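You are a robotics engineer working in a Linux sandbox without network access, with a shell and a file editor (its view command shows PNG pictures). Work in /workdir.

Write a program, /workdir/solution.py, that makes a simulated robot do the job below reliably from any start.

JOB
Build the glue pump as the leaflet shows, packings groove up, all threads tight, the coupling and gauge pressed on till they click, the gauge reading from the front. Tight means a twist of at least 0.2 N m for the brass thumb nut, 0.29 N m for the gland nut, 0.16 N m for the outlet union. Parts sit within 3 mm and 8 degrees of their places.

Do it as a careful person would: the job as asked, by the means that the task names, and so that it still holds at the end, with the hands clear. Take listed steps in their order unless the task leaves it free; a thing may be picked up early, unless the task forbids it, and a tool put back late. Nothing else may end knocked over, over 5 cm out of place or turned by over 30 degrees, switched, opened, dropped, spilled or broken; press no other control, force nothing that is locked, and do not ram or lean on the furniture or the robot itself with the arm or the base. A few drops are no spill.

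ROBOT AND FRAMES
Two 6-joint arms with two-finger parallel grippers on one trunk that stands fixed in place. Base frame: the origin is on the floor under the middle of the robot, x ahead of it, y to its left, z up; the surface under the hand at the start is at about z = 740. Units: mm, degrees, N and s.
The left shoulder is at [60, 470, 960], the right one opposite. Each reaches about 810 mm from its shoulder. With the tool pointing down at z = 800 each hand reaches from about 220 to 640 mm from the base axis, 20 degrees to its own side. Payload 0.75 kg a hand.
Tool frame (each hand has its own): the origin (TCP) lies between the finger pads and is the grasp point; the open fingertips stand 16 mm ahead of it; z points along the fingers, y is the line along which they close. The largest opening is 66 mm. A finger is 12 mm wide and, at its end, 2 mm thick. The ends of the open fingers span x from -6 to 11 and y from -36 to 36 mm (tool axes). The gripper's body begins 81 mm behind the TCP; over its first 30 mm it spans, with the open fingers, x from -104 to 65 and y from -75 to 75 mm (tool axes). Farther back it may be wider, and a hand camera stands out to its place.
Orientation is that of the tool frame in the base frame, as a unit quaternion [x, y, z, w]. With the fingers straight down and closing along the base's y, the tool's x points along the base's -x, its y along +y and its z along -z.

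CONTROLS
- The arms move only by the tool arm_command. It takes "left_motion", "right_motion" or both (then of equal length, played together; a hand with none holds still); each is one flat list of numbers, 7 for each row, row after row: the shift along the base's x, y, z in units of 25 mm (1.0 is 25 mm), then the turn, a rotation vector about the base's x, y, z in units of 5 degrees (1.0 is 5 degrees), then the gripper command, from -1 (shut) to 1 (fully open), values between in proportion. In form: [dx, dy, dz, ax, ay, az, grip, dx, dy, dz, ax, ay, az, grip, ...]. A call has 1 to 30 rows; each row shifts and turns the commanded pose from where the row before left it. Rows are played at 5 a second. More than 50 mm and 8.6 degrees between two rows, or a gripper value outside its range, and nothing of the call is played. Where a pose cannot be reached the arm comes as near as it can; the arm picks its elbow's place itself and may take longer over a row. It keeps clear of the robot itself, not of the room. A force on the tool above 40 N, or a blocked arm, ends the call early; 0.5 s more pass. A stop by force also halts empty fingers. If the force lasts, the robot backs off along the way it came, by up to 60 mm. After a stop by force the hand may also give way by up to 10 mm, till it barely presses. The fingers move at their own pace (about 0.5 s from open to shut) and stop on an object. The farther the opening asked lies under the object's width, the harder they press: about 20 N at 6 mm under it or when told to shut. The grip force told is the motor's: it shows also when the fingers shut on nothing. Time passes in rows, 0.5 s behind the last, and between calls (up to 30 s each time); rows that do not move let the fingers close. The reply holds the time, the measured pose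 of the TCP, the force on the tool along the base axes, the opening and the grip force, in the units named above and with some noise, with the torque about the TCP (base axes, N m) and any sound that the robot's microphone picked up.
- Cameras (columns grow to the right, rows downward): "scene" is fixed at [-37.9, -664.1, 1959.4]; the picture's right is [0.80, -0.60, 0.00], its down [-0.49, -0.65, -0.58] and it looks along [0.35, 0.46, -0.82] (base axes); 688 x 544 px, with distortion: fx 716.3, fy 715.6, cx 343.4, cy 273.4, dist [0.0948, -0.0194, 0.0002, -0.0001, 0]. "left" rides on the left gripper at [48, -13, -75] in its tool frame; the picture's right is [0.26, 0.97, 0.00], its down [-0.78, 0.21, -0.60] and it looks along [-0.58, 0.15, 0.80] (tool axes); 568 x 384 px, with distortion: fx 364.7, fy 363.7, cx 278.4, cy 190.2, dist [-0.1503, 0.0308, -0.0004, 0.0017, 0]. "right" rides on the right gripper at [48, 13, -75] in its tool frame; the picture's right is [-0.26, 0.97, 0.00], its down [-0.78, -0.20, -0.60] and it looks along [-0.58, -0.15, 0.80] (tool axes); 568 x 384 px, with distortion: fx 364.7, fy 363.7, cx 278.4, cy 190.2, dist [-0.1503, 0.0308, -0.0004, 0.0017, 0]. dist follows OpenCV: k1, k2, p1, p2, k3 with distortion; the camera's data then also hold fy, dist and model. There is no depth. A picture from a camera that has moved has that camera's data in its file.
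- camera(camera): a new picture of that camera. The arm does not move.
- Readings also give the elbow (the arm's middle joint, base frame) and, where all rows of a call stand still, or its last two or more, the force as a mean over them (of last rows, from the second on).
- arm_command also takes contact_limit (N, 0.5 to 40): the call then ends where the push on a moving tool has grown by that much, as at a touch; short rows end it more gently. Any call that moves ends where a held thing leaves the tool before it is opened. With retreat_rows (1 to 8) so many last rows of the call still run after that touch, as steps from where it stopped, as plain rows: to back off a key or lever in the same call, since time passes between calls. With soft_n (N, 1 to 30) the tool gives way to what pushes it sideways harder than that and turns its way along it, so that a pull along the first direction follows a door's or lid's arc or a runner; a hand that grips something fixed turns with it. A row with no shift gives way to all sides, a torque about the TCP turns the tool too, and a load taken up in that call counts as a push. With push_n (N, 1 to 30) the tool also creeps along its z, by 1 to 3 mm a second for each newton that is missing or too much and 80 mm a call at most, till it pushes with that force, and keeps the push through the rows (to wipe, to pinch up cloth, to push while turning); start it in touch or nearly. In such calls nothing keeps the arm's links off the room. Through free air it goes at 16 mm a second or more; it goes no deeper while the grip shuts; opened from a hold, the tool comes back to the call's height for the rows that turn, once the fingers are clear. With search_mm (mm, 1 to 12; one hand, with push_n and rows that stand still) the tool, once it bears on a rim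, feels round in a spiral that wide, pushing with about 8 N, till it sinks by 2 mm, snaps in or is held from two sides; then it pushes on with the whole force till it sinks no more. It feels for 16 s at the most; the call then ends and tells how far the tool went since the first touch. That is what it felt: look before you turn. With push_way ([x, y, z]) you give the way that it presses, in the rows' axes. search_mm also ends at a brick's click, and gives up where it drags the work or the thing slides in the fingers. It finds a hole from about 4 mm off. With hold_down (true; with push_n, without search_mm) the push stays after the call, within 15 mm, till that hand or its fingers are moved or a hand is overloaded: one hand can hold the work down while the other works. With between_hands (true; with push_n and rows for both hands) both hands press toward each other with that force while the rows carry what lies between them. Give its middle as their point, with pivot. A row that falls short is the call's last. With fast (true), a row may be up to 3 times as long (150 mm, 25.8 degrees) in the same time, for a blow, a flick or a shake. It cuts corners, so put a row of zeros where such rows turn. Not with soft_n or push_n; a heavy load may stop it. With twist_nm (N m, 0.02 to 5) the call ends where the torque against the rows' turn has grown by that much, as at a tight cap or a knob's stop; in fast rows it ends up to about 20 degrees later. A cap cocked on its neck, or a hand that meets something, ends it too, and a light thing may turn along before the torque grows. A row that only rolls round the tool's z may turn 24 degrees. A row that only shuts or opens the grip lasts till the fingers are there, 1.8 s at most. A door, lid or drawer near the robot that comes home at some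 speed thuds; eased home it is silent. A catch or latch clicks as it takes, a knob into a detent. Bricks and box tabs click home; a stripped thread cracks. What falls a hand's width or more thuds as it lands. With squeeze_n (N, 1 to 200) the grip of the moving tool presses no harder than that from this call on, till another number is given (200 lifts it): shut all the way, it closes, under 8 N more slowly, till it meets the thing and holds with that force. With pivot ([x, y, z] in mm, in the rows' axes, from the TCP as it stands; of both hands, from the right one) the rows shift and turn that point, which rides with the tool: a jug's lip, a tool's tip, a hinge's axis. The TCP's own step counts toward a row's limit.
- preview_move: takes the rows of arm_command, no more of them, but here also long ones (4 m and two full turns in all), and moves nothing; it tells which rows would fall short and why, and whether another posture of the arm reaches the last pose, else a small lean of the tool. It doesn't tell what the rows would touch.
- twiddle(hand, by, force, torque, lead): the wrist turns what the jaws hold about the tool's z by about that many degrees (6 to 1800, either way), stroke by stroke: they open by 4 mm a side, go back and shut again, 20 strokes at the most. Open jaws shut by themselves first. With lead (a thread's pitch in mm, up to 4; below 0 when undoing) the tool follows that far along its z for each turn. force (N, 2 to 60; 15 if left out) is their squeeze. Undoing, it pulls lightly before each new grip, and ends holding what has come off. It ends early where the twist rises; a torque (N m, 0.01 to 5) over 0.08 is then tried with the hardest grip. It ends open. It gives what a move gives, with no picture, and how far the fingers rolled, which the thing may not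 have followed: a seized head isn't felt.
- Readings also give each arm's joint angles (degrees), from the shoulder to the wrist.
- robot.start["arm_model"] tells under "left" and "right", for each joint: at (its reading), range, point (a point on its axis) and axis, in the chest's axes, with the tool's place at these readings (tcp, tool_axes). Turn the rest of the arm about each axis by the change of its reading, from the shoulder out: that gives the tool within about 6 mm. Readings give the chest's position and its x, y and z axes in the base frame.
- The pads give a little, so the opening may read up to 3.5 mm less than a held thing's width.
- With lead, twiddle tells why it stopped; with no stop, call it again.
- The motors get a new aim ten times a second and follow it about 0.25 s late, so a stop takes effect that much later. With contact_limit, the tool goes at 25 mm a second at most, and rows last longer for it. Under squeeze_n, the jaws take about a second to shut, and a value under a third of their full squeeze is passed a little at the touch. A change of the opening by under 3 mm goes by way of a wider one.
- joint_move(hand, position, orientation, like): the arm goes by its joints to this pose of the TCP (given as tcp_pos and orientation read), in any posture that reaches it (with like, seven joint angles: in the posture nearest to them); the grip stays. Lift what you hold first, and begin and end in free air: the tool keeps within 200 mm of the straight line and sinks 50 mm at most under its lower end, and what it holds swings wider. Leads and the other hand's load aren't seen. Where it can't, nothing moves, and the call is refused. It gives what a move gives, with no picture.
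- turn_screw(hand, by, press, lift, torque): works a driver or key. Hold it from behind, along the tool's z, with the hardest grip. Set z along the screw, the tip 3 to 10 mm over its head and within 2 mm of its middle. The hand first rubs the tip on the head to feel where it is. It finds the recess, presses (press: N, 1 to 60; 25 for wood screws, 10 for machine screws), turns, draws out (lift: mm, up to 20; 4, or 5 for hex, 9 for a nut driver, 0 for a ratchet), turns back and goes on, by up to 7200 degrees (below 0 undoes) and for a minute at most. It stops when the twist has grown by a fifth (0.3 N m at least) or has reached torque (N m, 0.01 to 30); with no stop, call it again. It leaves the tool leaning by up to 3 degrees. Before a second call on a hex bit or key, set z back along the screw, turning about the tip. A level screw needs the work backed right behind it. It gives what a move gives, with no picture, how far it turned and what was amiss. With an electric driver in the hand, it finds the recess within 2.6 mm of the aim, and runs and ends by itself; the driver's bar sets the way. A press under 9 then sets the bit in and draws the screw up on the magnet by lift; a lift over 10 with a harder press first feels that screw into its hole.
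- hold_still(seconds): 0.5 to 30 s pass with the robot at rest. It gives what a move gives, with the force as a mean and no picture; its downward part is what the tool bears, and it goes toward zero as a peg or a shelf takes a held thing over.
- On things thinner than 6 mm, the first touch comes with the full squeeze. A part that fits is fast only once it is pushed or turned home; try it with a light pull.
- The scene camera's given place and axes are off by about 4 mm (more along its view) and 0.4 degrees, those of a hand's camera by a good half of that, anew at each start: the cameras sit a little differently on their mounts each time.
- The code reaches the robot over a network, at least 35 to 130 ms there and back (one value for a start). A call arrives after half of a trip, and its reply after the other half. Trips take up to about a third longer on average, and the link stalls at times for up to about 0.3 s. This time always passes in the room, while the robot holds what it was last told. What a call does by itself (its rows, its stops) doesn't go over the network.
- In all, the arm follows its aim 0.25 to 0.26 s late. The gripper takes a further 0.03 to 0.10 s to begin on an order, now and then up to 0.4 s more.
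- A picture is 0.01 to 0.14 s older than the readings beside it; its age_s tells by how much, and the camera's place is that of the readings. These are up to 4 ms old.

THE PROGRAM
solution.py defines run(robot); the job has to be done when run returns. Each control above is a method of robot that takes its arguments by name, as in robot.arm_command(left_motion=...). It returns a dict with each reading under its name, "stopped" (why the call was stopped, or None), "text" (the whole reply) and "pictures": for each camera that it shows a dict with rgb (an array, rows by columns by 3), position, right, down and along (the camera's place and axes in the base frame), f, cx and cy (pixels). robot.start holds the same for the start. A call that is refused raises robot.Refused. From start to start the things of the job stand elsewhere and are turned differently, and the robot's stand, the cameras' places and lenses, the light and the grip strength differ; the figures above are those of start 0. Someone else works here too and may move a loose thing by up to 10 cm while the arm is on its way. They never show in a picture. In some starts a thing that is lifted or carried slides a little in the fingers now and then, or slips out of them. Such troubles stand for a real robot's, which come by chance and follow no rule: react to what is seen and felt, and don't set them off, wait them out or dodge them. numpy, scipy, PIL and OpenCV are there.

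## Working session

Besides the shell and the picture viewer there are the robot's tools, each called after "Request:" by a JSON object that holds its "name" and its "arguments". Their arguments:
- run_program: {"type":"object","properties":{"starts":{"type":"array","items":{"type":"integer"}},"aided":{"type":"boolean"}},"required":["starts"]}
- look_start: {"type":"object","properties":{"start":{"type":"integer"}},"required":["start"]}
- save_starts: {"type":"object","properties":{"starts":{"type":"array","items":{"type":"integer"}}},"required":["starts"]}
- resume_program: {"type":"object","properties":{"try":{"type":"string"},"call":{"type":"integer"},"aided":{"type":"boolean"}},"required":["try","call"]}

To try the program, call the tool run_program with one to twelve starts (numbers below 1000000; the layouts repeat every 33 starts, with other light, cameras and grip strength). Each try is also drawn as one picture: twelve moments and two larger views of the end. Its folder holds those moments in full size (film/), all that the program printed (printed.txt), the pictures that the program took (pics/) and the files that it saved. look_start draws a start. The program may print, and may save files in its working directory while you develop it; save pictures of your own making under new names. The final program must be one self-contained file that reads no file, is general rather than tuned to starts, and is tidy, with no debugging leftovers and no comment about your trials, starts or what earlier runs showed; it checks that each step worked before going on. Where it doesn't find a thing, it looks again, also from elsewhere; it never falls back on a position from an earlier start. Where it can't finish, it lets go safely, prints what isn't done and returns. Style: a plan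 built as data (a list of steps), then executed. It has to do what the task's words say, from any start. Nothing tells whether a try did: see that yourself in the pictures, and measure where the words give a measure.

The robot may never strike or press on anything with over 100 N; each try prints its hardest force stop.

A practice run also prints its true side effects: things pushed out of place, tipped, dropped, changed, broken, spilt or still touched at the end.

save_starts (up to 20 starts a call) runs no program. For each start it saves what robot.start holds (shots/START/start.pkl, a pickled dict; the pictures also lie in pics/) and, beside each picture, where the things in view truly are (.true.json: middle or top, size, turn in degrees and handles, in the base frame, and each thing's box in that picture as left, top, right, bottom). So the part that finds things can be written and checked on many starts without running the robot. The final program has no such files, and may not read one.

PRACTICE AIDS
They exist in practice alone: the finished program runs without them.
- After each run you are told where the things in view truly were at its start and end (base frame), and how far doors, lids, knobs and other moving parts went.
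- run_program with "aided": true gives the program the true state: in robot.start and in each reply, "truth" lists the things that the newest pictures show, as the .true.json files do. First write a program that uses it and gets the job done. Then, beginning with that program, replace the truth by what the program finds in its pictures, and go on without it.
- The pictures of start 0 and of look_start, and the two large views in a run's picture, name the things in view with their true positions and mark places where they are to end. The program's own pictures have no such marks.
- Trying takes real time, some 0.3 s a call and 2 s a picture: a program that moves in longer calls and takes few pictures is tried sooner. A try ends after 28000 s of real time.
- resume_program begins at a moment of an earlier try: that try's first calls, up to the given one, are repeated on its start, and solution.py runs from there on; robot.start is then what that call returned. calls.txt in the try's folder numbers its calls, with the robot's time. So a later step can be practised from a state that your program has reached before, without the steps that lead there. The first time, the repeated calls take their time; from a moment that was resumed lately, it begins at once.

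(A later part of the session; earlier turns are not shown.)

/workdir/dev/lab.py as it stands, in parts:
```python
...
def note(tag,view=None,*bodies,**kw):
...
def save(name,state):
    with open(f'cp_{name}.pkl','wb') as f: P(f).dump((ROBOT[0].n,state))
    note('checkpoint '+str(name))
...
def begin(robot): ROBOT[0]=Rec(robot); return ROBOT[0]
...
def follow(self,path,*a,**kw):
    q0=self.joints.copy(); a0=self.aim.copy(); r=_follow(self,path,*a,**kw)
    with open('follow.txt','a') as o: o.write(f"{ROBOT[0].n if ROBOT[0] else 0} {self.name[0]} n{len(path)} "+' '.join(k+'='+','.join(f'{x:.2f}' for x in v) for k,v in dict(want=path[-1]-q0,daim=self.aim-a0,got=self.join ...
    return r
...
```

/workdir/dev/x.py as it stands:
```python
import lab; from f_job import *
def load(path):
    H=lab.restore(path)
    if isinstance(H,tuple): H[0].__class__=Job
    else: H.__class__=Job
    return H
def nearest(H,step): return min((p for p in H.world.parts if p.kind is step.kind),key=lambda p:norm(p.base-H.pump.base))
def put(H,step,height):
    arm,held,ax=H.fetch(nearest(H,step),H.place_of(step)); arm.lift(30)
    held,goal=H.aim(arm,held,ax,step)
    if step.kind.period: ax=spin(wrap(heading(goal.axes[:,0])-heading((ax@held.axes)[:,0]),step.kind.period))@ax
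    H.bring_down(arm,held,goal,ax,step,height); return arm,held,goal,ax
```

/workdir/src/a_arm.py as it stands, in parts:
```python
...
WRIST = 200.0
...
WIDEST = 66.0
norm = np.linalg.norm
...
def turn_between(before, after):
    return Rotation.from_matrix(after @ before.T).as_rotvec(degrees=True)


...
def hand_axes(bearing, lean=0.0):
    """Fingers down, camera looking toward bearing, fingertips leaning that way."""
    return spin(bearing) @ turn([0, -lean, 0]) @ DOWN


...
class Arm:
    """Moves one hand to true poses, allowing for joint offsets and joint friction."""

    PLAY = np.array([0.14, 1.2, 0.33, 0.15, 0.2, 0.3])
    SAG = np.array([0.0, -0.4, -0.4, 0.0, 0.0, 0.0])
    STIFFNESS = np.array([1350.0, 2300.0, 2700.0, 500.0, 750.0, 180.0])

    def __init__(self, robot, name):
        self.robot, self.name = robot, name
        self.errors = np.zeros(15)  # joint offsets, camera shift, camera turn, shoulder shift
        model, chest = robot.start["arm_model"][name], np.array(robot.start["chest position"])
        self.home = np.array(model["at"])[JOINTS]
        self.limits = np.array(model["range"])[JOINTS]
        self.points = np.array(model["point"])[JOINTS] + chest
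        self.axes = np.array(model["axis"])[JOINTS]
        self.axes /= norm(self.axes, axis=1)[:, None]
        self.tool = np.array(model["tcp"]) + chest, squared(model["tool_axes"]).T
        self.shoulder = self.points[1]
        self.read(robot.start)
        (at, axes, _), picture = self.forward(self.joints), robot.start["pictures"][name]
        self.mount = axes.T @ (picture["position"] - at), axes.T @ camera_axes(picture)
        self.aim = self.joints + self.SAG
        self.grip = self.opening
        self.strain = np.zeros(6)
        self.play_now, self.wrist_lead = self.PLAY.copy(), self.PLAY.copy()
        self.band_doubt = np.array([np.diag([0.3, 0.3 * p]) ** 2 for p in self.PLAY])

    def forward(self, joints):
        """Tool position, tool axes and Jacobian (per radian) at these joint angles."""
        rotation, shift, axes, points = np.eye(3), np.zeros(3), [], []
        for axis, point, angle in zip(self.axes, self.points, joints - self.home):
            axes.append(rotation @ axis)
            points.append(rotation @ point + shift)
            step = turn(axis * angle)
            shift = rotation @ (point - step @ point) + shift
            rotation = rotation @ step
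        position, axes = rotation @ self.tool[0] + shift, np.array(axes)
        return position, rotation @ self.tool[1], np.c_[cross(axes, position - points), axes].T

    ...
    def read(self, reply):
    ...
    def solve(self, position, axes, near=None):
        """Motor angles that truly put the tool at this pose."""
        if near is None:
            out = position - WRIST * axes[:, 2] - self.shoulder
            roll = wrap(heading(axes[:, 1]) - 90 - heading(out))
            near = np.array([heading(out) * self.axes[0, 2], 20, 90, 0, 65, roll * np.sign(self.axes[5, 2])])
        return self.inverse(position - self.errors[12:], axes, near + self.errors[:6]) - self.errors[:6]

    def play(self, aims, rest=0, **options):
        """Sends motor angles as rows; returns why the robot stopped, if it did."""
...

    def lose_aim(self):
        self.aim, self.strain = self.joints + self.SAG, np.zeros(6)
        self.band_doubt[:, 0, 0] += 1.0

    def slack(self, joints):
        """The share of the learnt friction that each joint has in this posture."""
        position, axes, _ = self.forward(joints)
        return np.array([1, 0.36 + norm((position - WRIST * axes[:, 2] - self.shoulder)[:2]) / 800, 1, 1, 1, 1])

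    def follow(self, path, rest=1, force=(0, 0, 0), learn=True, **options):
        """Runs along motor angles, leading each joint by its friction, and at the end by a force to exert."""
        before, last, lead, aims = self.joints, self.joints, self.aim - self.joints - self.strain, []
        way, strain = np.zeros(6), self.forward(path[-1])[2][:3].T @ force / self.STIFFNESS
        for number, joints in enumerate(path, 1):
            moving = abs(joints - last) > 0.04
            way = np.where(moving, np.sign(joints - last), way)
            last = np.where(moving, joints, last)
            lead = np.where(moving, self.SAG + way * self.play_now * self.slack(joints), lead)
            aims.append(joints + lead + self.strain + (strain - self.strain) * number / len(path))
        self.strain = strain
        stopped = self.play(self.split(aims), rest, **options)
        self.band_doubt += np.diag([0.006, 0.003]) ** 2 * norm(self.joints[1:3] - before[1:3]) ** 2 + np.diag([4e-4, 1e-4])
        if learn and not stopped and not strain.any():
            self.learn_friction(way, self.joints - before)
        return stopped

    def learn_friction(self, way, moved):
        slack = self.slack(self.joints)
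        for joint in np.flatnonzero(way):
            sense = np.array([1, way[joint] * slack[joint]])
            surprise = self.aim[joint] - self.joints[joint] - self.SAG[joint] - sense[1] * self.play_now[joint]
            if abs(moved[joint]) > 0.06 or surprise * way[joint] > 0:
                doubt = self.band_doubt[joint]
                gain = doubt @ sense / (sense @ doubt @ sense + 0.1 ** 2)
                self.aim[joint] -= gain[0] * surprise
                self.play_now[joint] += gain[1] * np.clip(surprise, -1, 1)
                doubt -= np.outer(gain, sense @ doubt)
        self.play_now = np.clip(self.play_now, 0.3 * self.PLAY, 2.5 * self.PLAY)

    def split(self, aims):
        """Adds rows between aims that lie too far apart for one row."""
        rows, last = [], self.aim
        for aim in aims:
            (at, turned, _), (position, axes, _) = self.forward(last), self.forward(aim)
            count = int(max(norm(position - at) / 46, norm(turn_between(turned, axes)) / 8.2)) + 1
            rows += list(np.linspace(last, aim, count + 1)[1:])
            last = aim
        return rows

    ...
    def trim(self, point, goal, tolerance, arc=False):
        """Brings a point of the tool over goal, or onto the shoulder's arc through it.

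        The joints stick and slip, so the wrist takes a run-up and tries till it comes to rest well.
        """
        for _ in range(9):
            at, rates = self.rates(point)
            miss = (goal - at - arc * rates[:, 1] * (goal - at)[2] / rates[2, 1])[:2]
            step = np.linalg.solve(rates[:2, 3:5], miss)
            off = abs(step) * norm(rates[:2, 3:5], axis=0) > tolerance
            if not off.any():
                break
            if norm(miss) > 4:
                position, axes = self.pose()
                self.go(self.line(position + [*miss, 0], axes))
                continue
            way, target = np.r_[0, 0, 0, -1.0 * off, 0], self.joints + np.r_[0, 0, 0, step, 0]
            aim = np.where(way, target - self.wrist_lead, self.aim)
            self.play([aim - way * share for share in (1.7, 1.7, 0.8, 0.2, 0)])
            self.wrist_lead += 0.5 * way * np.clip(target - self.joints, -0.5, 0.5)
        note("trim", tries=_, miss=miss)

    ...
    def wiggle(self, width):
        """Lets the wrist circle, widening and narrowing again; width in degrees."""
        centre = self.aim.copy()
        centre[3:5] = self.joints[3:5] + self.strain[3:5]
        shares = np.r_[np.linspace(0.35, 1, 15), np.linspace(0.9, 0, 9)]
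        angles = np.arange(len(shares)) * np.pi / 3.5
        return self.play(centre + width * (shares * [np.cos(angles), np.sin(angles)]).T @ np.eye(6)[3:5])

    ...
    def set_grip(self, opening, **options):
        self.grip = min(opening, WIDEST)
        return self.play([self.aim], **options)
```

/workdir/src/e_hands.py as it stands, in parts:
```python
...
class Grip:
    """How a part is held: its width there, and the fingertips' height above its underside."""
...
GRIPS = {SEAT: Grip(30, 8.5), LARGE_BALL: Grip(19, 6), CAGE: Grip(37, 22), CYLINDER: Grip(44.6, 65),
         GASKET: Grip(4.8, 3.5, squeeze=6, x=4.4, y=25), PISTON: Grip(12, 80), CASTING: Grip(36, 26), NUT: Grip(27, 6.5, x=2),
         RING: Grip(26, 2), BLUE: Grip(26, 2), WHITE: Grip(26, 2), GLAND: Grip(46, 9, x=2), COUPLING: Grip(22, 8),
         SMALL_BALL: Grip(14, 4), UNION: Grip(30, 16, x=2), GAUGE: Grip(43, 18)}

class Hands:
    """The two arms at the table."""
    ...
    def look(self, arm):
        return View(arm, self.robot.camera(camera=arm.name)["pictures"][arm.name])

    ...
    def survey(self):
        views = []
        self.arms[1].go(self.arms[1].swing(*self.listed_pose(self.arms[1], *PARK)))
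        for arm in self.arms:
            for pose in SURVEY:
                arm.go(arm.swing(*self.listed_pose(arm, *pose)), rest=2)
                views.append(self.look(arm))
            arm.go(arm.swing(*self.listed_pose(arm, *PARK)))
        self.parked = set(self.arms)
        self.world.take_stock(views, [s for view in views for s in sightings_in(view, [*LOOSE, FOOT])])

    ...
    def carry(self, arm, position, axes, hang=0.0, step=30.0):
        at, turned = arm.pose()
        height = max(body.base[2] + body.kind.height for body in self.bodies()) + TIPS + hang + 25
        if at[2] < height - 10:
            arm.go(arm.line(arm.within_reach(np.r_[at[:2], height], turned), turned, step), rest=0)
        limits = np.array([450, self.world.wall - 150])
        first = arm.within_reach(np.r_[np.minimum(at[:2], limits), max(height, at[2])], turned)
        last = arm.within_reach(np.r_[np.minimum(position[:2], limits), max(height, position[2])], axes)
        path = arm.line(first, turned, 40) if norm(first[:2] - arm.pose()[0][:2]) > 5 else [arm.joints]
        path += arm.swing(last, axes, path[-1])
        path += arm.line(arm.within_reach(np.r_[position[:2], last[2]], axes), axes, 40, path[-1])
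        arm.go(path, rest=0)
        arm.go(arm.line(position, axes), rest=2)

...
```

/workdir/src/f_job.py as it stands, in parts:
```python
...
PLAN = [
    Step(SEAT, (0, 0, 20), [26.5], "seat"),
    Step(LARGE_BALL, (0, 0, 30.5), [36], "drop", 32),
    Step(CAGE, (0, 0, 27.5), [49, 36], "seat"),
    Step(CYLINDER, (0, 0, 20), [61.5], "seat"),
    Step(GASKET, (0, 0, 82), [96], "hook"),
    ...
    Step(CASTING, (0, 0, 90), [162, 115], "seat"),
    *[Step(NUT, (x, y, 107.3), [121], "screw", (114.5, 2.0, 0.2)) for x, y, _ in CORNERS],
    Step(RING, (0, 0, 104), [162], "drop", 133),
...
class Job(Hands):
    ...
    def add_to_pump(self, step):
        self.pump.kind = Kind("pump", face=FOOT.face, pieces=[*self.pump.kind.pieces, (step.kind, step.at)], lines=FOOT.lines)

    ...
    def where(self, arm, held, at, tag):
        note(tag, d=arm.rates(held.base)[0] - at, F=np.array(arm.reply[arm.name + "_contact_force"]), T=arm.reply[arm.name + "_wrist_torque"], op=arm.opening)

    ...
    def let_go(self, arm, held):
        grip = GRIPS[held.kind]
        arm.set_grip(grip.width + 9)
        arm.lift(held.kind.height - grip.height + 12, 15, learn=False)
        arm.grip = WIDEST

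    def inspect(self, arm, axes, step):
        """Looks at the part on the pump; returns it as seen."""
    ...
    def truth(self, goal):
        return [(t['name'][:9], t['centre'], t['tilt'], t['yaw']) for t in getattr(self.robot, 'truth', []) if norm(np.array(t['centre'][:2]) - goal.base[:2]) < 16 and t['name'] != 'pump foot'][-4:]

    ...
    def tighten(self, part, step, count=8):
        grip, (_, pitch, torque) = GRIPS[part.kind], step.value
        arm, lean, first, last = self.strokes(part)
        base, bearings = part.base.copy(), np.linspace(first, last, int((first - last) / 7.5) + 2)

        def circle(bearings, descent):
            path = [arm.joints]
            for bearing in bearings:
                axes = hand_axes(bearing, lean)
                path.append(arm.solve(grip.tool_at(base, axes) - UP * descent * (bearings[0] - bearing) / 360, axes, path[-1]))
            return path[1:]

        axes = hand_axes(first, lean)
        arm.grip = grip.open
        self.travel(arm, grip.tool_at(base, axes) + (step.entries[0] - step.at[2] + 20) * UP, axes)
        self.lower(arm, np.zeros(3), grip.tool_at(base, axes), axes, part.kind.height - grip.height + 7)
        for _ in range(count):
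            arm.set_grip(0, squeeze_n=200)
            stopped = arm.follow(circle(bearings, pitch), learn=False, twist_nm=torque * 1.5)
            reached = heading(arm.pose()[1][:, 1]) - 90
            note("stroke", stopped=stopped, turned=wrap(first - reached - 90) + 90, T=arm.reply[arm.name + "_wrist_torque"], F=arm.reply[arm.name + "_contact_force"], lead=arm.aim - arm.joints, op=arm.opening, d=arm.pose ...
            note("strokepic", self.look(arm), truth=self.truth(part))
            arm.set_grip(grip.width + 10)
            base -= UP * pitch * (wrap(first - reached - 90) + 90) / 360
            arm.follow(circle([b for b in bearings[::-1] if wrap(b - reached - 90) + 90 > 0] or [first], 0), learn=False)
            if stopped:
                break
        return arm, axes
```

View /workdir/tmp/a.jpg

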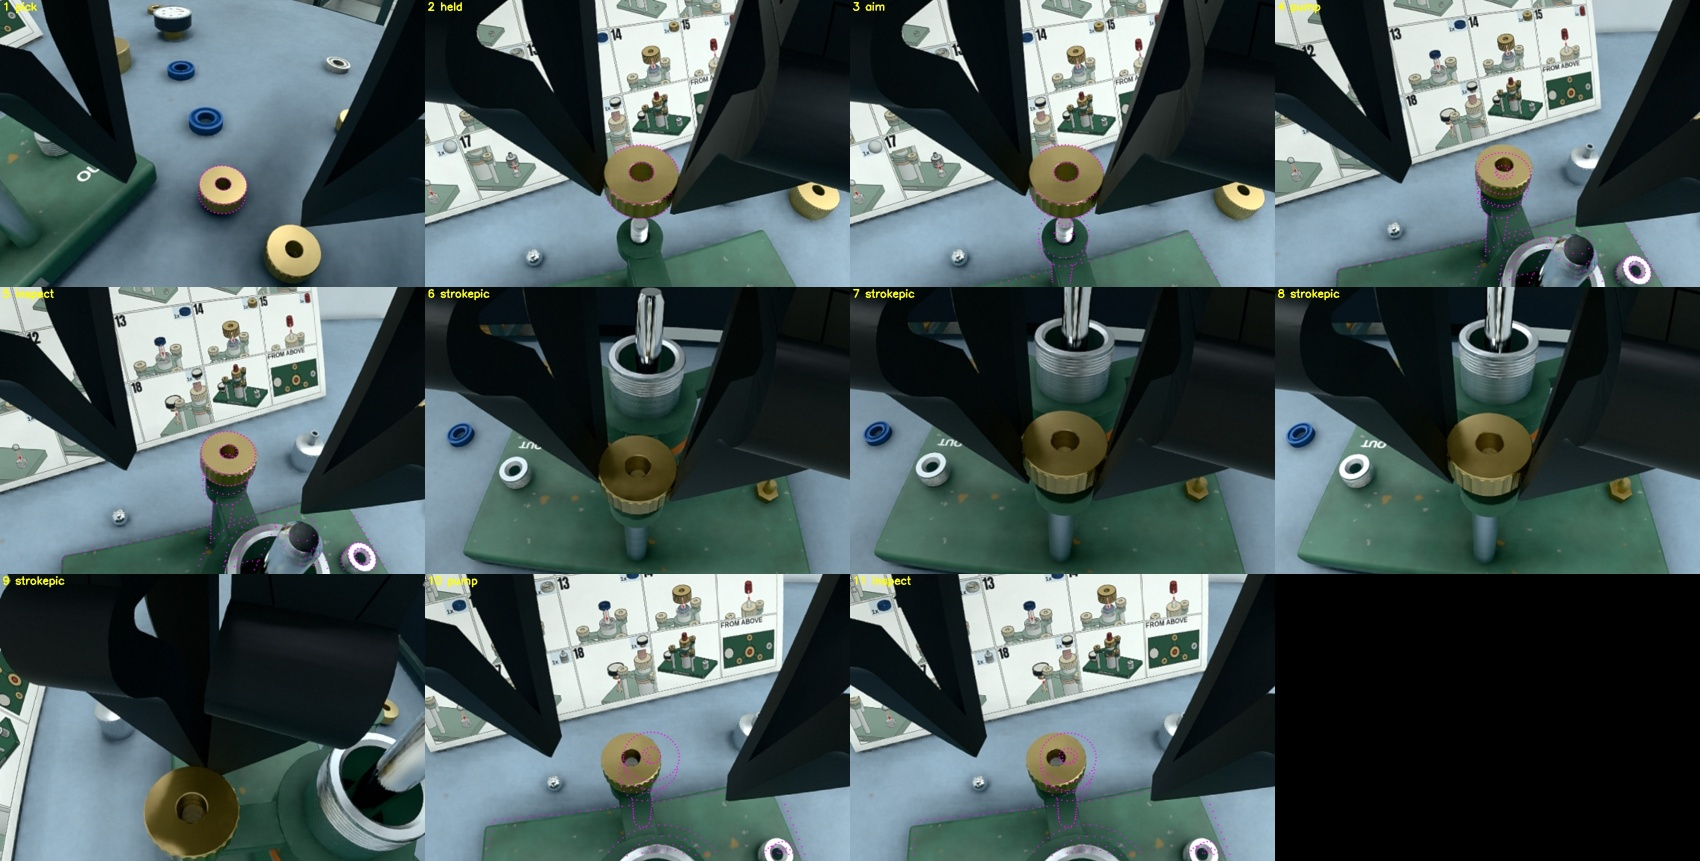

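```bash
cd /workdir && cat > tmp/k.py <<'EOF'
import sys; sys.path[:0]=['/workdir/dev','/workdir/src']
from x import *
import pickle
np.set_printoptions(precision=3)
for i in (3,5,6,7,8,9):
    tag,v,b=pickle.load(open(f'runs/023_start19/ov/{i:03d}.pkl','rb')); a=v.arm
    print(tag,v.joints,v.joints-a.joints, turn_between(a.forward(a.joints)[1],a.read_pose[1]), 'true hand z',v.hand[:,2],'nominal',a.read_pose[1][:,2])
print(a.errors); print(a.axes); print(a.points); print(a.tool)
EOF
python3 tmp/k.py; sed -n '280,281p;285p' runs/023_start19/calls.txt | cut -c1-400
```

```text
aim [45.762 32.729 72.291 -2.844 66.078 14.625] [ 0.050 -0.016 -0.005  0.051  0.000  0.025] [ 0.082  0.123 -0.002] true hand z [ 0.117 -0.062 -0.991] nominal [ 0.140 -0.077 -0.987]
inspect [46.349 28.021 81.258 -2.759 61.451 15.280] [ 0.048 -0.025 -0.003  0.041 -0.002  0.080] [ 0.006 -0.009  0.015] true hand z [ 0.119 -0.069 -0.990] nominal [ 0.143 -0.087 -0.986]
strokepic [  44.894   40.876   63.317    0.232   76.124 -148.290] [ 0.086 -0.158  0.241  0.129  0.062  0.010] [ 0.075 -0.024 -0.066] true hand z [-0.034  0.017 -0.999] nominal [-0.004  0.002 -1.000]
strokepic [  45.053   41.696   63.566    0.461   76.072 -148.331] [ 0.037 -0.161  0.296  0.156 -0.022 -0.031] [ 0.033 -0.046 -0.024] true hand z [-0.049  0.027 -0.998] nominal [-0.019  0.012 -1.000]
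strokepic [  45.168   41.615   63.606    0.255   76.255 -148.539] [ 0.015 -0.148  0.219  0.135  0.097 -0.039] [-0.029  0.121 -0.094] true hand z [-0.048  0.031 -0.998] nominal [-0.020  0.015 -1.000]
strokepic [ 45.885  41.367  63.842   2.100  73.399 -64.806] [ 0.036 -0.048  0.111  0.182 -0.033  0.094] [0.047 0.154 0.127] true hand z [-0.034 -0.027 -0.999] nominal [-0.009 -0.040 -0.999]
[-0.567 -0.291  0.069  0.416  1.930  0.369 -0.006  0.527 -0.538  0.137 -0.218 -0.026  0.643  0.181 -0.647]
[[ 0.000  0.000 -1.000]
 [ 0.548  0.836  0.000]
 [ 0.548  0.836  0.000]
 [-0.833  0.546  0.089]
 [ 0.548  0.836  0.001]
 [ 0.009 -0.007  1.000]]
[[  59.900  470.300  912.000]
 [  59.900  470.300  960.000]
 [ 120.100  430.800 1257.300]
 [ 286.800  321.600 1239.500]
 [ 370.100  267.000 1230.600]
 [ 369.100  267.800 1125.900]]
(array([ 368.300,  268.500, 1030.900]), array([[-1.000,  0.000, -0.008],
       [ 0.000,  1.000,  0.007],
       [ 0.008,  0.007, -1.000]]))
280 414.0 s arm_command
281 414.1 s camera
285 427.6 s arm_command
```

```bash
cd /workdir && cat > solution.py <<'EOF'
import sys; sys.path[:0]=['/workdir/dev','/workdir/src']
from x import *
import pickle
def run(robot):
    robot=lab.begin(robot); H=Hands(robot); arm=H.arms[0]; arm.aim=arm.joints.copy(); np.set_printoptions(precision=2)
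    def go(p,b,tag=''):
        ax=hand_axes(b,0); g=arm.solve(np.array(p,float),ax); L=[]
        for s in (1,-1):
            d=s*np.array([2,5,4,3,3,3.]); arm.play(arm.split([g-d,g-d,g-d*.6,g-d*.3,g-d*.1,g]),1); L.append(arm.aim-arm.joints)
        note(tag,p=p,b=b,roll=g[5],centre=(L[0]+L[1])/2,band=(L[0]-L[1])/2)
    for p in((390,140,980),(330,330,1000),(430,80,960)):
        for b in(-45,40,-130,170) : go(p,b)
    arm.play(arm.split([arm.aim+[0,3,0,0,0,0],arm.aim+[0,6,-4,0,0,0]]),contact_limit=0.5); note('stop',s=arm.reply['stopped']); arm.aim=arm.joints.copy()
    for b in(-45,40,-130,170) : go((390,140,980),b,'after stop')
    g=arm.solve(np.array([390,140,980.]),hand_axes(-20)); p,R,_=arm.forward(g)
    arm.read(robot.joint_move(hand='left',position=p.tolist(),orientation=Rotation.from_matrix(R).as_quat().tolist())); note('jm',d=g-arm.joints); arm.aim=g
    for b in(-45,40,-130,170) : go((390,140,980),b,'after jm')
    note('preview',t=robot.preview_move(left_motion=[0,0,0,0,0,0,1])['text'])
    note('preview',t=robot.preview_move(left_motion=[30,0,0,0,0,0,1])['text'])
EOF
```

```text
(no output)
```

Request:
{"name": "run_program", "arguments": {"starts": [19,3], "aided": true}}

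```text
start 19: the program ran to its end; ended at 136 s after 44 calls; force stops 0; side effects: none; picture: runs/024_start19/film.png
truly, at the start (base frame, mm): pump foot middle [397.0, 100.0, 800.0], turned -91.0 degrees; ceramic valve seat middle [217.0, 198.0, 748.0], turned -48.0 degrees; large steel ball middle [413.0, 657.0, 749.0], turned -103.0 degrees; brass ball cage middle [277.0, 220.0, 757.0], turned 3.0 degrees; pump cylinder middle [348.0, 336.0, 778.0], turned -75.0 degrees; orange gasket middle [452.0, 314.0, 744.0], turned 13.0 degrees; pump piston middle [291.0, 506.0, 790.0], turned 47.0 degrees; top casting middle [507.0, 471.0, 761.0], turned 124.0 degrees; support ring middle [539.0, -250.0, 744.0], turned -77.0 degrees; blue packing middle [403.0, -132.0, 744.0], turned -72.0 degrees; white packing middle [277.0, -245.0, 744.0], turned -116.0 degrees; blue packing middle [341.0, -83.0, 744.0], turned -111.0 degrees; small steel ball middle [490.0, 175.0, 747.0], turned 104.0 degrees; brass thumb nut middle [247.0, -18.0, 747.0], turned -84.0 degrees; brass thumb nut middle [241.0, -141.0, 747.0], turned 16.0 degrees; brass thumb nut middle [297.0, -32.0, 747.0], turned 164.0 degrees
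truly, at the end (base frame, mm): pump foot middle [397.0, 100.0, 800.0], turned -91.0 degrees; ceramic valve seat middle [217.0, 198.0, 748.0], turned -48.0 degrees; large steel ball middle [413.0, 657.0, 749.0], turned -103.0 degrees; brass ball cage middle [277.0, 220.0, 757.0], turned 3.0 degrees; pump cylinder middle [348.0, 336.0, 778.0], turned -75.0 degrees; orange gasket middle [452.0, 314.0, 744.0], turned 13.0 degrees; pump piston middle [291.0, 506.0, 790.0], turned 47.0 degrees; top casting middle [507.0, 471.0, 761.0], turned 124.0 degrees; support ring middle [539.0, -250.0, 744.0], turned -77.0 degrees; blue packing middle [403.0, -132.0, 744.0], turned -72.0 degrees; white packing middle [277.0, -245.0, 744.0], turned -116.0 degrees; blue packing middle [341.0, -83.0, 744.0], turned -111.0 degrees; small steel ball middle [490.0, 175.0, 747.0], turned 104.0 degrees; brass thumb nut middle [247.0, -18.0, 747.0], turned -84.0 degrees; brass thumb nut middle [241.0, -141.0, 747.0], turned 16.0 degrees; brass thumb nut middle [297.0, -32.0, 747.0], turned 164.0 degrees

start 3: the program ran to its end; ended at 137 s after 44 calls; force stops 0; side effects: none; picture: runs/024_start3/film.png
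truly, at the start (base frame, mm): pump foot middle [444.0, 59.0, 800.0], turned -73.0 degrees; ceramic valve seat middle [278.0, 416.0, 748.0], turned -147.0 degrees; large steel ball middle [392.0, 298.0, 749.0], turned 85.0 degrees; brass ball cage middle [385.0, 542.0, 757.0], turned 109.0 degrees; pump cylinder middle [253.0, 64.0, 778.0], turned 81.0 degrees; orange gasket middle [277.0, 156.0, 744.0], turned 37.0 degrees; pump piston middle [341.0, 446.0, 790.0], turned 174.0 degrees; top casting middle [500.0, 300.0, 761.0], turned -50.0 degrees; support ring middle [308.0, -29.0, 744.0], turned 67.0 degrees; blue packing middle [325.0, -185.0, 744.0], turned 15.0 degrees; white packing middle [377.0, -260.0, 744.0], turned -89.0 degrees; blue packing middle [332.0, -241.0, 744.0], turned -101.0 degrees; brass thumb nut middle [538.0, -106.0, 747.0], turned 95.0 degrees; brass thumb nut middle [409.0, -370.0, 747.0], turned 103.0 degrees; brass thumb nut middle [288.0, -384.0, 747.0], turned 165.0 degrees; gland nut middle [455.0, -125.0, 751.0], turned 75.0 degrees
truly, at the end (base frame, mm): pump foot middle [444.0, 59.0, 800.0], turned -73.0 degrees; ceramic valve seat middle [278.0, 416.0, 748.0], turned -147.0 degrees; large steel ball middle [392.0, 298.0, 749.0], turned 85.0 degrees; brass ball cage middle [385.0, 542.0, 757.0], turned 109.0 degrees; pump cylinder middle [253.0, 64.0, 778.0], turned 81.0 degrees; orange gasket middle [277.0, 156.0, 744.0], turned 37.0 degrees; pump piston middle [341.0, 446.0, 790.0], turned 174.0 degrees; top casting middle [500.0, 300.0, 761.0], turned -50.0 degrees; support ring middle [308.0, -29.0, 744.0], turned 67.0 degrees; blue packing middle [325.0, -185.0, 744.0], turned 15.0 degrees; white packing middle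 [377.0, -260.0, 744.0], turned -89.0 degrees; blue packing middle [332.0, -241.0, 744.0], turned -101.0 degrees; brass thumb nut middle [538.0, -106.0, 747.0], turned 95.0 degrees; brass thumb nut middle [409.0, -370.0, 747.0], turned 103.0 degrees; brass thumb nut middle [288.0, -384.0, 747.0], turned 165.0 degrees; gland nut middle [455.0, -125.0, 751.0], turned 75.0 degrees
```

```bash
cd /workdir; cat runs/024_start*/notes.txt | cut -c1-420; grep joint_move runs/024_start19/replies.txt
```

```text
2   p=(390, 140, 980) b=-45 roll=-0.03 centre=[ 0.30 -0.59 -0.34 -0.56  0.03  0.42] band=[0.16 1.28 0.28 0.13 0.28 0.15]
4   p=(390, 140, 980) b=40 roll=84.95 centre=[-0.30 -0.70 -0.09  0.73 -0.22 -0.45] band=[0.15 1.23 0.31 0.10 0.21 0.10]
6   p=(390, 140, 980) b=-130 roll=-85.02 centre=[ 0.37 -1.55  1.18 -0.70 -1.69  0.48] band=[0.13 1.24 0.25 0.14 0.20 0.20]
8   p=(390, 140, 980) b=170 roll=-145.02 centre=[ 0.07 -1.80  1.52 -0.12 -2.29  0.03] band=[0.23 1.12 0.60 0.09 0.09 0.15]
10   p=(330, 330, 1000) b=-45 roll=-17.60 centre=[ 0.57 -0.02  0.13 -0.78 -0.63  0.70] band=[0.13 0.94 0.31 0.04 0.27 0.10]
12   p=(330, 330, 1000) b=40 roll=67.37 centre=[-0.34 -0.10  0.07  0.54 -0.42 -0.53] band=[ 0.02  0.89  0.49  0.28  0.07 -0.10]
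14   p=(330, 330, 1000) b=-130 roll=-102.58 centre=[ 0.39 -1.07  1.17 -0.68 -2.05  0.47] band=[0.11 0.93 0.40 0.16 0.18 0.05]
16   p=(330, 330, 1000) b=170 roll=-162.59 centre=[-0.22 -1.18  1.36  0.32 -2.30 -0.29] band=[ 0.05  0.99  0.36  0.35  0.28 -0.10]
18   p=(430, 80, 960) b=-45 roll=1.47 centre=[ 0.08 -0.32 -1.24 -0.49  0.67  0.07] band=[0.03 1.31 0.34 0.19 0.19 0.00]
20   p=(430, 80, 960) b=40 roll=86.46 centre=[-0.30 -0.79 -0.64  0.80  0.12 -0.24] band=[ 0.12  1.34  0.51  0.16 -0.02  0.30]
22   p=(430, 80, 960) b=-130 roll=-83.52 centre=[ 0.32 -2.13  2.02 -0.85 -1.96  0.28] band=[0.09 1.40 0.07 0.19 0.19 0.10]
24   p=(430, 80, 960) b=170 roll=-143.52 centre=[ 0.01 -2.82  2.92 -0.13 -3.15 -0.02] band=[ 0.14  1.17  0.64  0.12 -0.07  0.40]
25 stop  s=stopped in row 1 (left hand): the force on the tool changed by as much as was asked; the commanded pose now lies on the row's line, as far along as the tool got
27 after stop  p=(390, 140, 980) b=-45 roll=-0.03 centre=[-0.18 -2.53  3.95  0.78 -4.44  0.12] band=[0.26 1.25 0.35 0.01 0.30 0.25]
29 after stop  p=(390, 140, 980) b=40 roll=84.95 centre=[ 0.64 -2.07  3.21 -1.16 -3.74  1.05] band=[0.13 1.22 0.45 0.19 0.14 0.10]
31 after stop  p=(390, 140, 980) b=-130 roll=-85.02 centre=[-0.35 -0.84  1.41  1.29 -1.52 -0.17] band=[0.17 1.22 0.32 0.16 0.14 0.35]
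33 after stop  p=(390, 140, 980) b=170 roll=-145.02 centre=[ 0.06 -0.29  0.56  0.32 -0.38  0.38] band=[0.11 1.34 0.29 0.13 0.15 0.20]
34 jm  d=[ 0.00 -1.44 -0.05  0.12  0.08  0.26]
36 after jm  p=(390, 140, 980) b=-45 roll=-0.03 centre=[-0.02 -1.22 -0.58  0.09  0.27  0.02] band=[0.17 1.20 0.43 0.09 0.10 0.25]
38 after jm  p=(390, 140, 980) b=40 roll=84.95 centre=[ 0.09 -1.45 -0.09 -0.06  0.03  0.20] band=[0.19 1.25 0.23 0.10 0.19 0.25]
40 after jm  p=(390, 140, 980) b=-130 roll=-85.02 centre=[-0.04 -1.30 -0.42  0.07  0.06  0.03] band=[0.11 1.32 0.26 0.20 0.25 0.15]
42 after jm  p=(390, 140, 980) b=170 roll=-145.02 centre=[ 0.09 -1.12 -0.70  0.01  0.34  0.08] band=[0.18 1.11 0.49 0.04 0.03 0.40]
43 preview  t=every row is in reach
44 preview  t=left hand would fall short: row 1 (row 1: the arm is stretched; short by 621.0 mm and 0.0 degrees; no clear posture reaches the last pose from here)
2   p=(390, 140, 980) b=-45 roll=-0.04 centre=[ 0.47 -0.33 -0.36 -0.74 -0.21  0.41] band=[0.14 1.10 0.14 0.05 0.39 0.15]
4   p=(390, 140, 980) b=40 roll=84.94 centre=[-0.23 -0.41 -0.33  0.64 -0.06 -0.26] band=[0.24 1.07 0.36 0.02 0.12 0.10]
6   p=(390, 140, 980) b=-130 roll=-85.03 centre=[ 0.47 -1.44  1.21 -0.83 -2.17  0.32] band=[ 0.04  1.28 -0.01  0.19  0.41  0.15]
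8   p=(390, 140, 980) b=170 roll=-145.04 centre=[-0.03 -1.73  1.62  0.19 -2.65 -0.19] band=[ 0.06  1.27 -0.13  0.10  0.52 -0.05]
10   p=(330, 330, 1000) b=-45 roll=-17.63 centre=[ 0.96  0.05  0.09 -1.06 -0.87  1.12] band=[0.15 0.70 0.27 0.15 0.21 0.25]
12   p=(330, 330, 1000) b=40 roll=67.34 centre=[-0.22  0.34 -0.06  0.39 -0.36 -0.31] band=[0.01 0.83 0.29 0.15 0.31 0.05]
14   p=(330, 330, 1000) b=-130 roll=-102.62 centre=[ 0.53 -0.81  1.20 -0.41 -2.45  0.53] band=[0.02 0.63 0.36 0.13 0.34 0.05]
16   p=(330, 330, 1000) b=170 roll=-162.64 centre=[-0.33 -1.00  1.46  0.55 -2.49 -0.54] band=[0.22 0.88 0.22 0.03 0.18 0.20]
18   p=(430, 80, 960) b=-45 roll=1.46 centre=[ 0.31 -0.42 -0.81 -0.74 -0.04  0.21] band=[0.13 1.34 0.03 0.16 0.38 0.25]
20   p=(430, 80, 960) b=40 roll=86.46 centre=[-0.35 -0.54 -0.94  0.70  0.28 -0.39] band=[ 0.15  0.92  0.81  0.15 -0.20  0.15]
22   p=(430, 80, 960) b=-130 roll=-83.53 centre=[ 0.24 -2.14  2.40 -0.75 -2.71 -0.03] band=[0.15 1.08 0.47 0.20 0.08 0.20]
24   p=(430, 80, 960) b=170 roll=-143.54 centre=[ 0.04 -2.44  2.89  0.14 -3.30 -0.09] band=[ 0.10  1.36 -0.06  0.15  0.56  0.15]
25 stop  s=stopped in row 1 (left hand): the force on the tool changed by as much as was asked; the commanded pose now lies on the row's line, as far along as the tool got
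27 after stop  p=(390, 140, 980) b=-45 roll=-0.04 centre=[-0.33 -2.51  4.10  0.94 -4.81 -0.24] band=[0.13 1.12 0.23 0.06 0.32 0.10]
29 after stop  p=(390, 140, 980) b=40 roll=84.94 centre=[ 0.66 -2.08  3.59 -1.34 -4.27  0.84] band=[0.12 0.97 0.38 0.09 0.37 0.10]
31 after stop  p=(390, 140, 980) b=-130 roll=-85.03 centre=[-0.56 -0.68  1.28  1.58 -1.46 -0.58] band=[0.12 1.06 0.23 0.11 0.38 0.15]
33 after stop  p=(390, 140, 980) b=170 roll=-145.04 centre=[ 0.06 -0.13  0.56  0.24 -0.34  0.26] band=[0.07 1.01 0.44 0.16 0.18 0.10]
34 jm  d=[-0.01 -0.91 -0.32  0.12  0.17  0.25]
36 after jm  p=(390, 140, 980) b=-45 roll=-0.04 centre=[ 0.03 -1.27 -0.53 -0.00  0.32 -0.04] band=[0.23 1.01 0.50 0.09 0.07 0.20]
38 after jm  p=(390, 140, 980) b=40 roll=84.94 centre=[-0.13 -1.40 -0.20 -0.01 -0.09 -0.16] band=[ 0.09  1.24  0.03  0.15  0.39 -0.00]
40 after jm  p=(390, 140, 980) b=-130 roll=-85.03 centre=[ 0.17 -1.25 -0.67  0.05  0.05  0.02] band=[0.11 0.98 0.19 0.10 0.30 0.15]
42 after jm  p=(390, 140, 980) b=170 roll=-145.04 centre=[ 0.13 -1.26 -0.32  0.07 -0.16  0.21] band=[0.07 1.19 0.14 0.11 0.25 0.15]
43 preview  t=every row is in reach
44 preview  t=left hand would fall short: row 1 (row 1: the arm is stretched; short by 622.0 mm and 0.0 degrees; no clear posture reaches the last pose from here)
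34 joint_move {'hand': 'left', 'position': [389.9999999998584, 140.00000000014182, 979.999999999945], 'orientation': [0.17364817766693036, 0.9848077530122081, 3.2006603004716655e-17, 9.987042328813452e-17]} t=111.5 
```

```bash
cd /workdir && python3 - <<'EOF'
p='src/a_arm.py'; s=open(p).read()
def rep(a,b,new):
    global s
    s=s[:s.index(a)]+new+s[s.index(b):]
s=s.replace("SAG = np.array([0.0, -0.4, -0.4, 0.0, 0.0, 0.0])","SAG = np.array([0.0, -1.3, -0.45, 0.05, 0.1, 0.0])")
rep("        self.aim = self.joints + self.SAG\n","    def forward(",'''        self.grip = self.opening
        self.sag, self.friction, self.wrist_lead = self.SAG.copy(), self.FRICTION.copy(), self.FRICTION.copy()
        self.doubt = np.array([np.diag([0.1 + 0.15 * f, 0.3 * f]) ** 2 for f in self.FRICTION])
        self.lose_aim()

''')
s=s.replace("    PLAY = np.array","    FRICTION = np.array")
rep("    def lose_aim(self)","    def split(self",'''    def lose_aim(self):
        """After a stop, the commanded pose is only roughly known."""
        self.aim, self.strain, self.sure = self.joints.copy(), np.zeros(6), False

    def regain_aim(self):
        """A move by the joints, to where the arm already is, sets the commanded pose exactly."""
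        aim = self.joints + self.lead(self.joints, 0)
        position, axes, _ = self.forward(aim)
        try:
            self.read(self.robot.joint_move(hand=self.name, position=position.tolist(), like=self.reply[self.name + "_joint angles"],
                                            orientation=Rotation.from_matrix(axes).as_quat().tolist()))
            self.aim, self.sure = aim, True
        except self.robot.Refused:
            self.sure = False

    def shares(self, joints):
        """The shares of the learnt sag and friction that each joint has in this posture."""
        position, axes, _ = self.forward(joints)
        reach = norm((position - WRIST * axes[:, 2] - self.shoulder)[:2])
        return np.array([[1, reach / 470, 1, 1, 1, 1], [1, 0.36 + reach / 800, 1, 1, 1, 1]])

    def lead(self, joints, way):
        """How far the command has to lie from these angles for the joints to move that way."""
        return (self.shares(joints) * [self.sag, way * self.friction]).sum(0)

    def follow(self, path, rest=1, force=(0, 0, 0), learn=True, **options):
        """Runs along motor angles, leading each joint by its friction, and at the end by a force to exert."""
        before, last, lead, aims = self.joints, self.joints, self.aim - self.joints - self.strain, []
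        way, strain = np.zeros(6), self.forward(path[-1])[2][:3].T @ force / self.STIFFNESS
        for number, joints in enumerate(path, 1):
            moving = abs(joints - last) > 0.04
            way = np.where(moving, np.sign(joints - last), way)
            last = np.where(moving, joints, last)
            lead = np.where(moving, self.lead(joints, way), lead)
            aims.append(joints + lead + self.strain + (strain - self.strain) * number / len(path))
        self.strain = strain
        stopped = self.play(self.split(aims, 3 if options.get("fast") else 1), rest, **options)
        self.doubt += np.diag([0.003, 0.002]) ** 2 * norm(self.joints[1:3] - before[1:3]) ** 2 + np.diag([2e-4, 1e-4])
        if learn and self.sure and not strain.any():
            self.learn_friction(way, self.joints - before)
        return stopped

    def learn_friction(self, way, moved):
        shares, surprises = self.shares(self.joints), self.aim - self.joints - self.lead(self.joints, way)
        for joint in np.flatnonzero(way):
            if abs(moved[joint]) > 0.06 or surprises[joint] * way[joint] > 0:
                sense, doubt = shares[:, joint] * [1, way[joint]], self.doubt[joint]
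                gain = doubt @ sense / (sense @ doubt @ sense + 0.13 ** 2)
                self.sag[joint] += gain[0] * np.clip(surprises[joint], -1, 1)
                self.friction[joint] += gain[1] * np.clip(surprises[joint], -1, 1)
                doubt -= np.outer(gain, sense @ doubt)
        self.friction = np.clip(self.friction, 0.3 * self.FRICTION, 2.5 * self.FRICTION)

    def relax(self):
        """Puts the command where it draws no joint either way."""
        self.strain = np.zeros(6)
        return self.play(self.split([self.joints + self.lead(self.joints, 0)]))

''')
s=s.replace("def split(self, aims):","def split(self, aims, stride=1):").replace("count = int(max(norm(position - at) / 46, norm(turn_between(turned, axes)) / 8.2)) + 1","count = int(max(norm(position - at) / 46, norm(turn_between(turned, axes)) / 8.2) / stride) + 1")
s=s.replace("aim = np.where(way, target - self.wrist_lead, self.aim)","aim = target + self.lead(target, 0) + way * self.wrist_lead\n            aim = np.where(way, aim, self.joints + self.lead(target, 0))")
s=s.replace("centre[3:5] = self.joints[3:5] + self.strain[3:5]","centre[3:5] = (self.joints + self.strain + self.sag)[3:5]")
s=s.replace('''        self.grip = min(opening, WIDEST)
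''','''        self.grip = min(opening, WIDEST)
        self.doubt[1:3, 0, 0] += 0.03
''')
open(p,'w').write(s)
p='src/e_hands.py'; s=open(p).read()
s=s.replace('''        views = []
        self.arms[1].go''','''        views = []
        for arm in self.arms:
            arm.regain_aim()
        self.arms[1].go''')
s=s.replace('''        limits = np.array([450''','''        if not arm.sure:
            arm.regain_aim()
        limits = np.array([450''')
s=s.replace("NUT: Grip(27, 6.5, x=2)","NUT: Grip(27, 6.5, x=1.5)").replace("GLAND: Grip(46, 9, x=2)","GLAND: Grip(46, 9, x=1)").replace("UNION: Grip(30, 16, x=2)","UNION: Grip(30, 16, x=1)")
open(p,'w').write(s)
p='dev/lab.py'; s=open(p).read()
s=s.replace("play=self.play_now","sag=self.sag,fr=self.friction")
open(p,'w').write(s)
p='src/f_job.py'; s=open(p).read()
s=s.replace("int((first - last) / 7.5) + 2","int((first - last) / 15) + 2").replace("learn=False, twist_nm=torque * 1.5)","learn=False, twist_nm=torque * 1.2, fast=True)").replace("or [first], 0), learn=False)","or [first], 0), learn=False, fast=True)")
s=s.replace("(114.5, 2.0, 0.2)","(114.5, 1.25, 0.2)")
s=s.replace('''            note("strokepic", self.look(arm), truth=self.truth(part))
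''','''            if stopped or _ % 3 == 2:
                note("strokepic", self.look(arm), truth=self.truth(part))
            if stopped:
                return arm, axes
''')
open(p,'w').write(s)
EOF
cat >> dev/x.py <<'EOF'
def upgrade(H):
    for a in H.arms:
        a.sag,a.friction,a.wrist_lead=a.SAG.copy(),a.play_now,a.FRICTION.copy(); a.doubt=np.array([np.diag([0.1 + 0.15 * f, 0.3 * f]) ** 2 for f in a.FRICTION]); a.sure=False
EOF
cat > solution.py <<'EOF'
import sys; sys.path[:0]=['/workdir/dev','/workdir/src']
from x import *
def run(robot):
    robot=lab.begin(robot); H,seen=load('/workdir/runs/023_start19/cp_on7.pkl'); upgrade(H)
    step=PLAN[7]
    arm,ax=H.tighten(seen,step,16); lab.save('tight',H)
    H.let_go(arm,seen); H.inspect(arm,ax,step); H.add_to_pump(step); lab.save(f's7',H)
EOF
```

```text
(no output)
```

Request:
{"name": "resume_program", "arguments": {"try": "023_start19", "call": 265, "aided": true}}

```text
start 19: the program ran to its end; ended at 552 s after 78 calls; force stops 1, the hardest at 40 N; side effects: none; picture: runs/025_start19/film.png
truly, at the start (base frame, mm): pump foot middle [397.0, 100.0, 800.0], turned -91.0 degrees; ceramic valve seat middle [217.0, 198.0, 748.0], turned -48.0 degrees; large steel ball middle [413.0, 657.0, 749.0], turned -103.0 degrees; brass ball cage middle [277.0, 220.0, 757.0], turned 3.0 degrees; pump cylinder middle [348.0, 336.0, 778.0], turned -75.0 degrees; orange gasket middle [452.0, 314.0, 744.0], turned 13.0 degrees; pump piston middle [291.0, 506.0, 790.0], turned 47.0 degrees; top casting middle [507.0, 471.0, 761.0], turned 124.0 degrees; support ring middle [539.0, -250.0, 744.0], turned -77.0 degrees; blue packing middle [403.0, -132.0, 744.0], turned -72.0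 degrees; white packing middle [277.0, -245.0, 744.0], turned -116.0 degrees; blue packing middle [341.0, -83.0, 744.0], turned -111.0 degrees; small steel ball middle [490.0, 175.0, 747.0], turned 104.0 degrees; brass thumb nut middle [247.0, -18.0, 747.0], turned -84.0 degrees; brass thumb nut middle [241.0, -141.0, 747.0], turned 16.0 degrees; brass thumb nut middle [297.0, -32.0, 747.0], turned 164.0 degrees
truly, at the end (base frame, mm): pump foot middle [397.0, 100.0, 800.0], turned -91.0 degrees; pump cylinder middle [384.0, 101.0, 798.0], turned -93.0 degrees; orange gasket middle [384.0, 101.0, 826.0], turned -11.0 degrees; pump piston middle [384.0, 101.0, 852.0], turned -7.0 degrees; top casting middle [377.0, 113.0, 851.0], turned 28.0 degrees; support ring middle [539.0, -250.0, 744.0], turned -77.0 degrees; blue packing middle [403.0, -132.0, 744.0], turned -72.0 degrees; white packing middle [277.0, -245.0, 744.0], turned -116.0 degrees; blue packing middle [341.0, -83.0, 744.0], turned -111.0 degrees; small steel ball middle [490.0, 175.0, 747.0], turned 104.0 degrees; brass thumb nut middle [247.0, -18.0, 747.0], turned -84.0 degrees; brass thumb nut middle [241.0, -141.0, 747.0], turned 16.0 degrees; brass thumb nut middle [442.0, 99.0, 854.0], turned -176.0 degrees; gland nut middle [472.0, -102.0, 751.0], turned -66.0 degrees; red rod coupling middle [208.0, -257.0, 753.0], turned -64.0 degrees; outlet union middle [508.0, -18.0, 762.0], turned -104.0 degrees
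```

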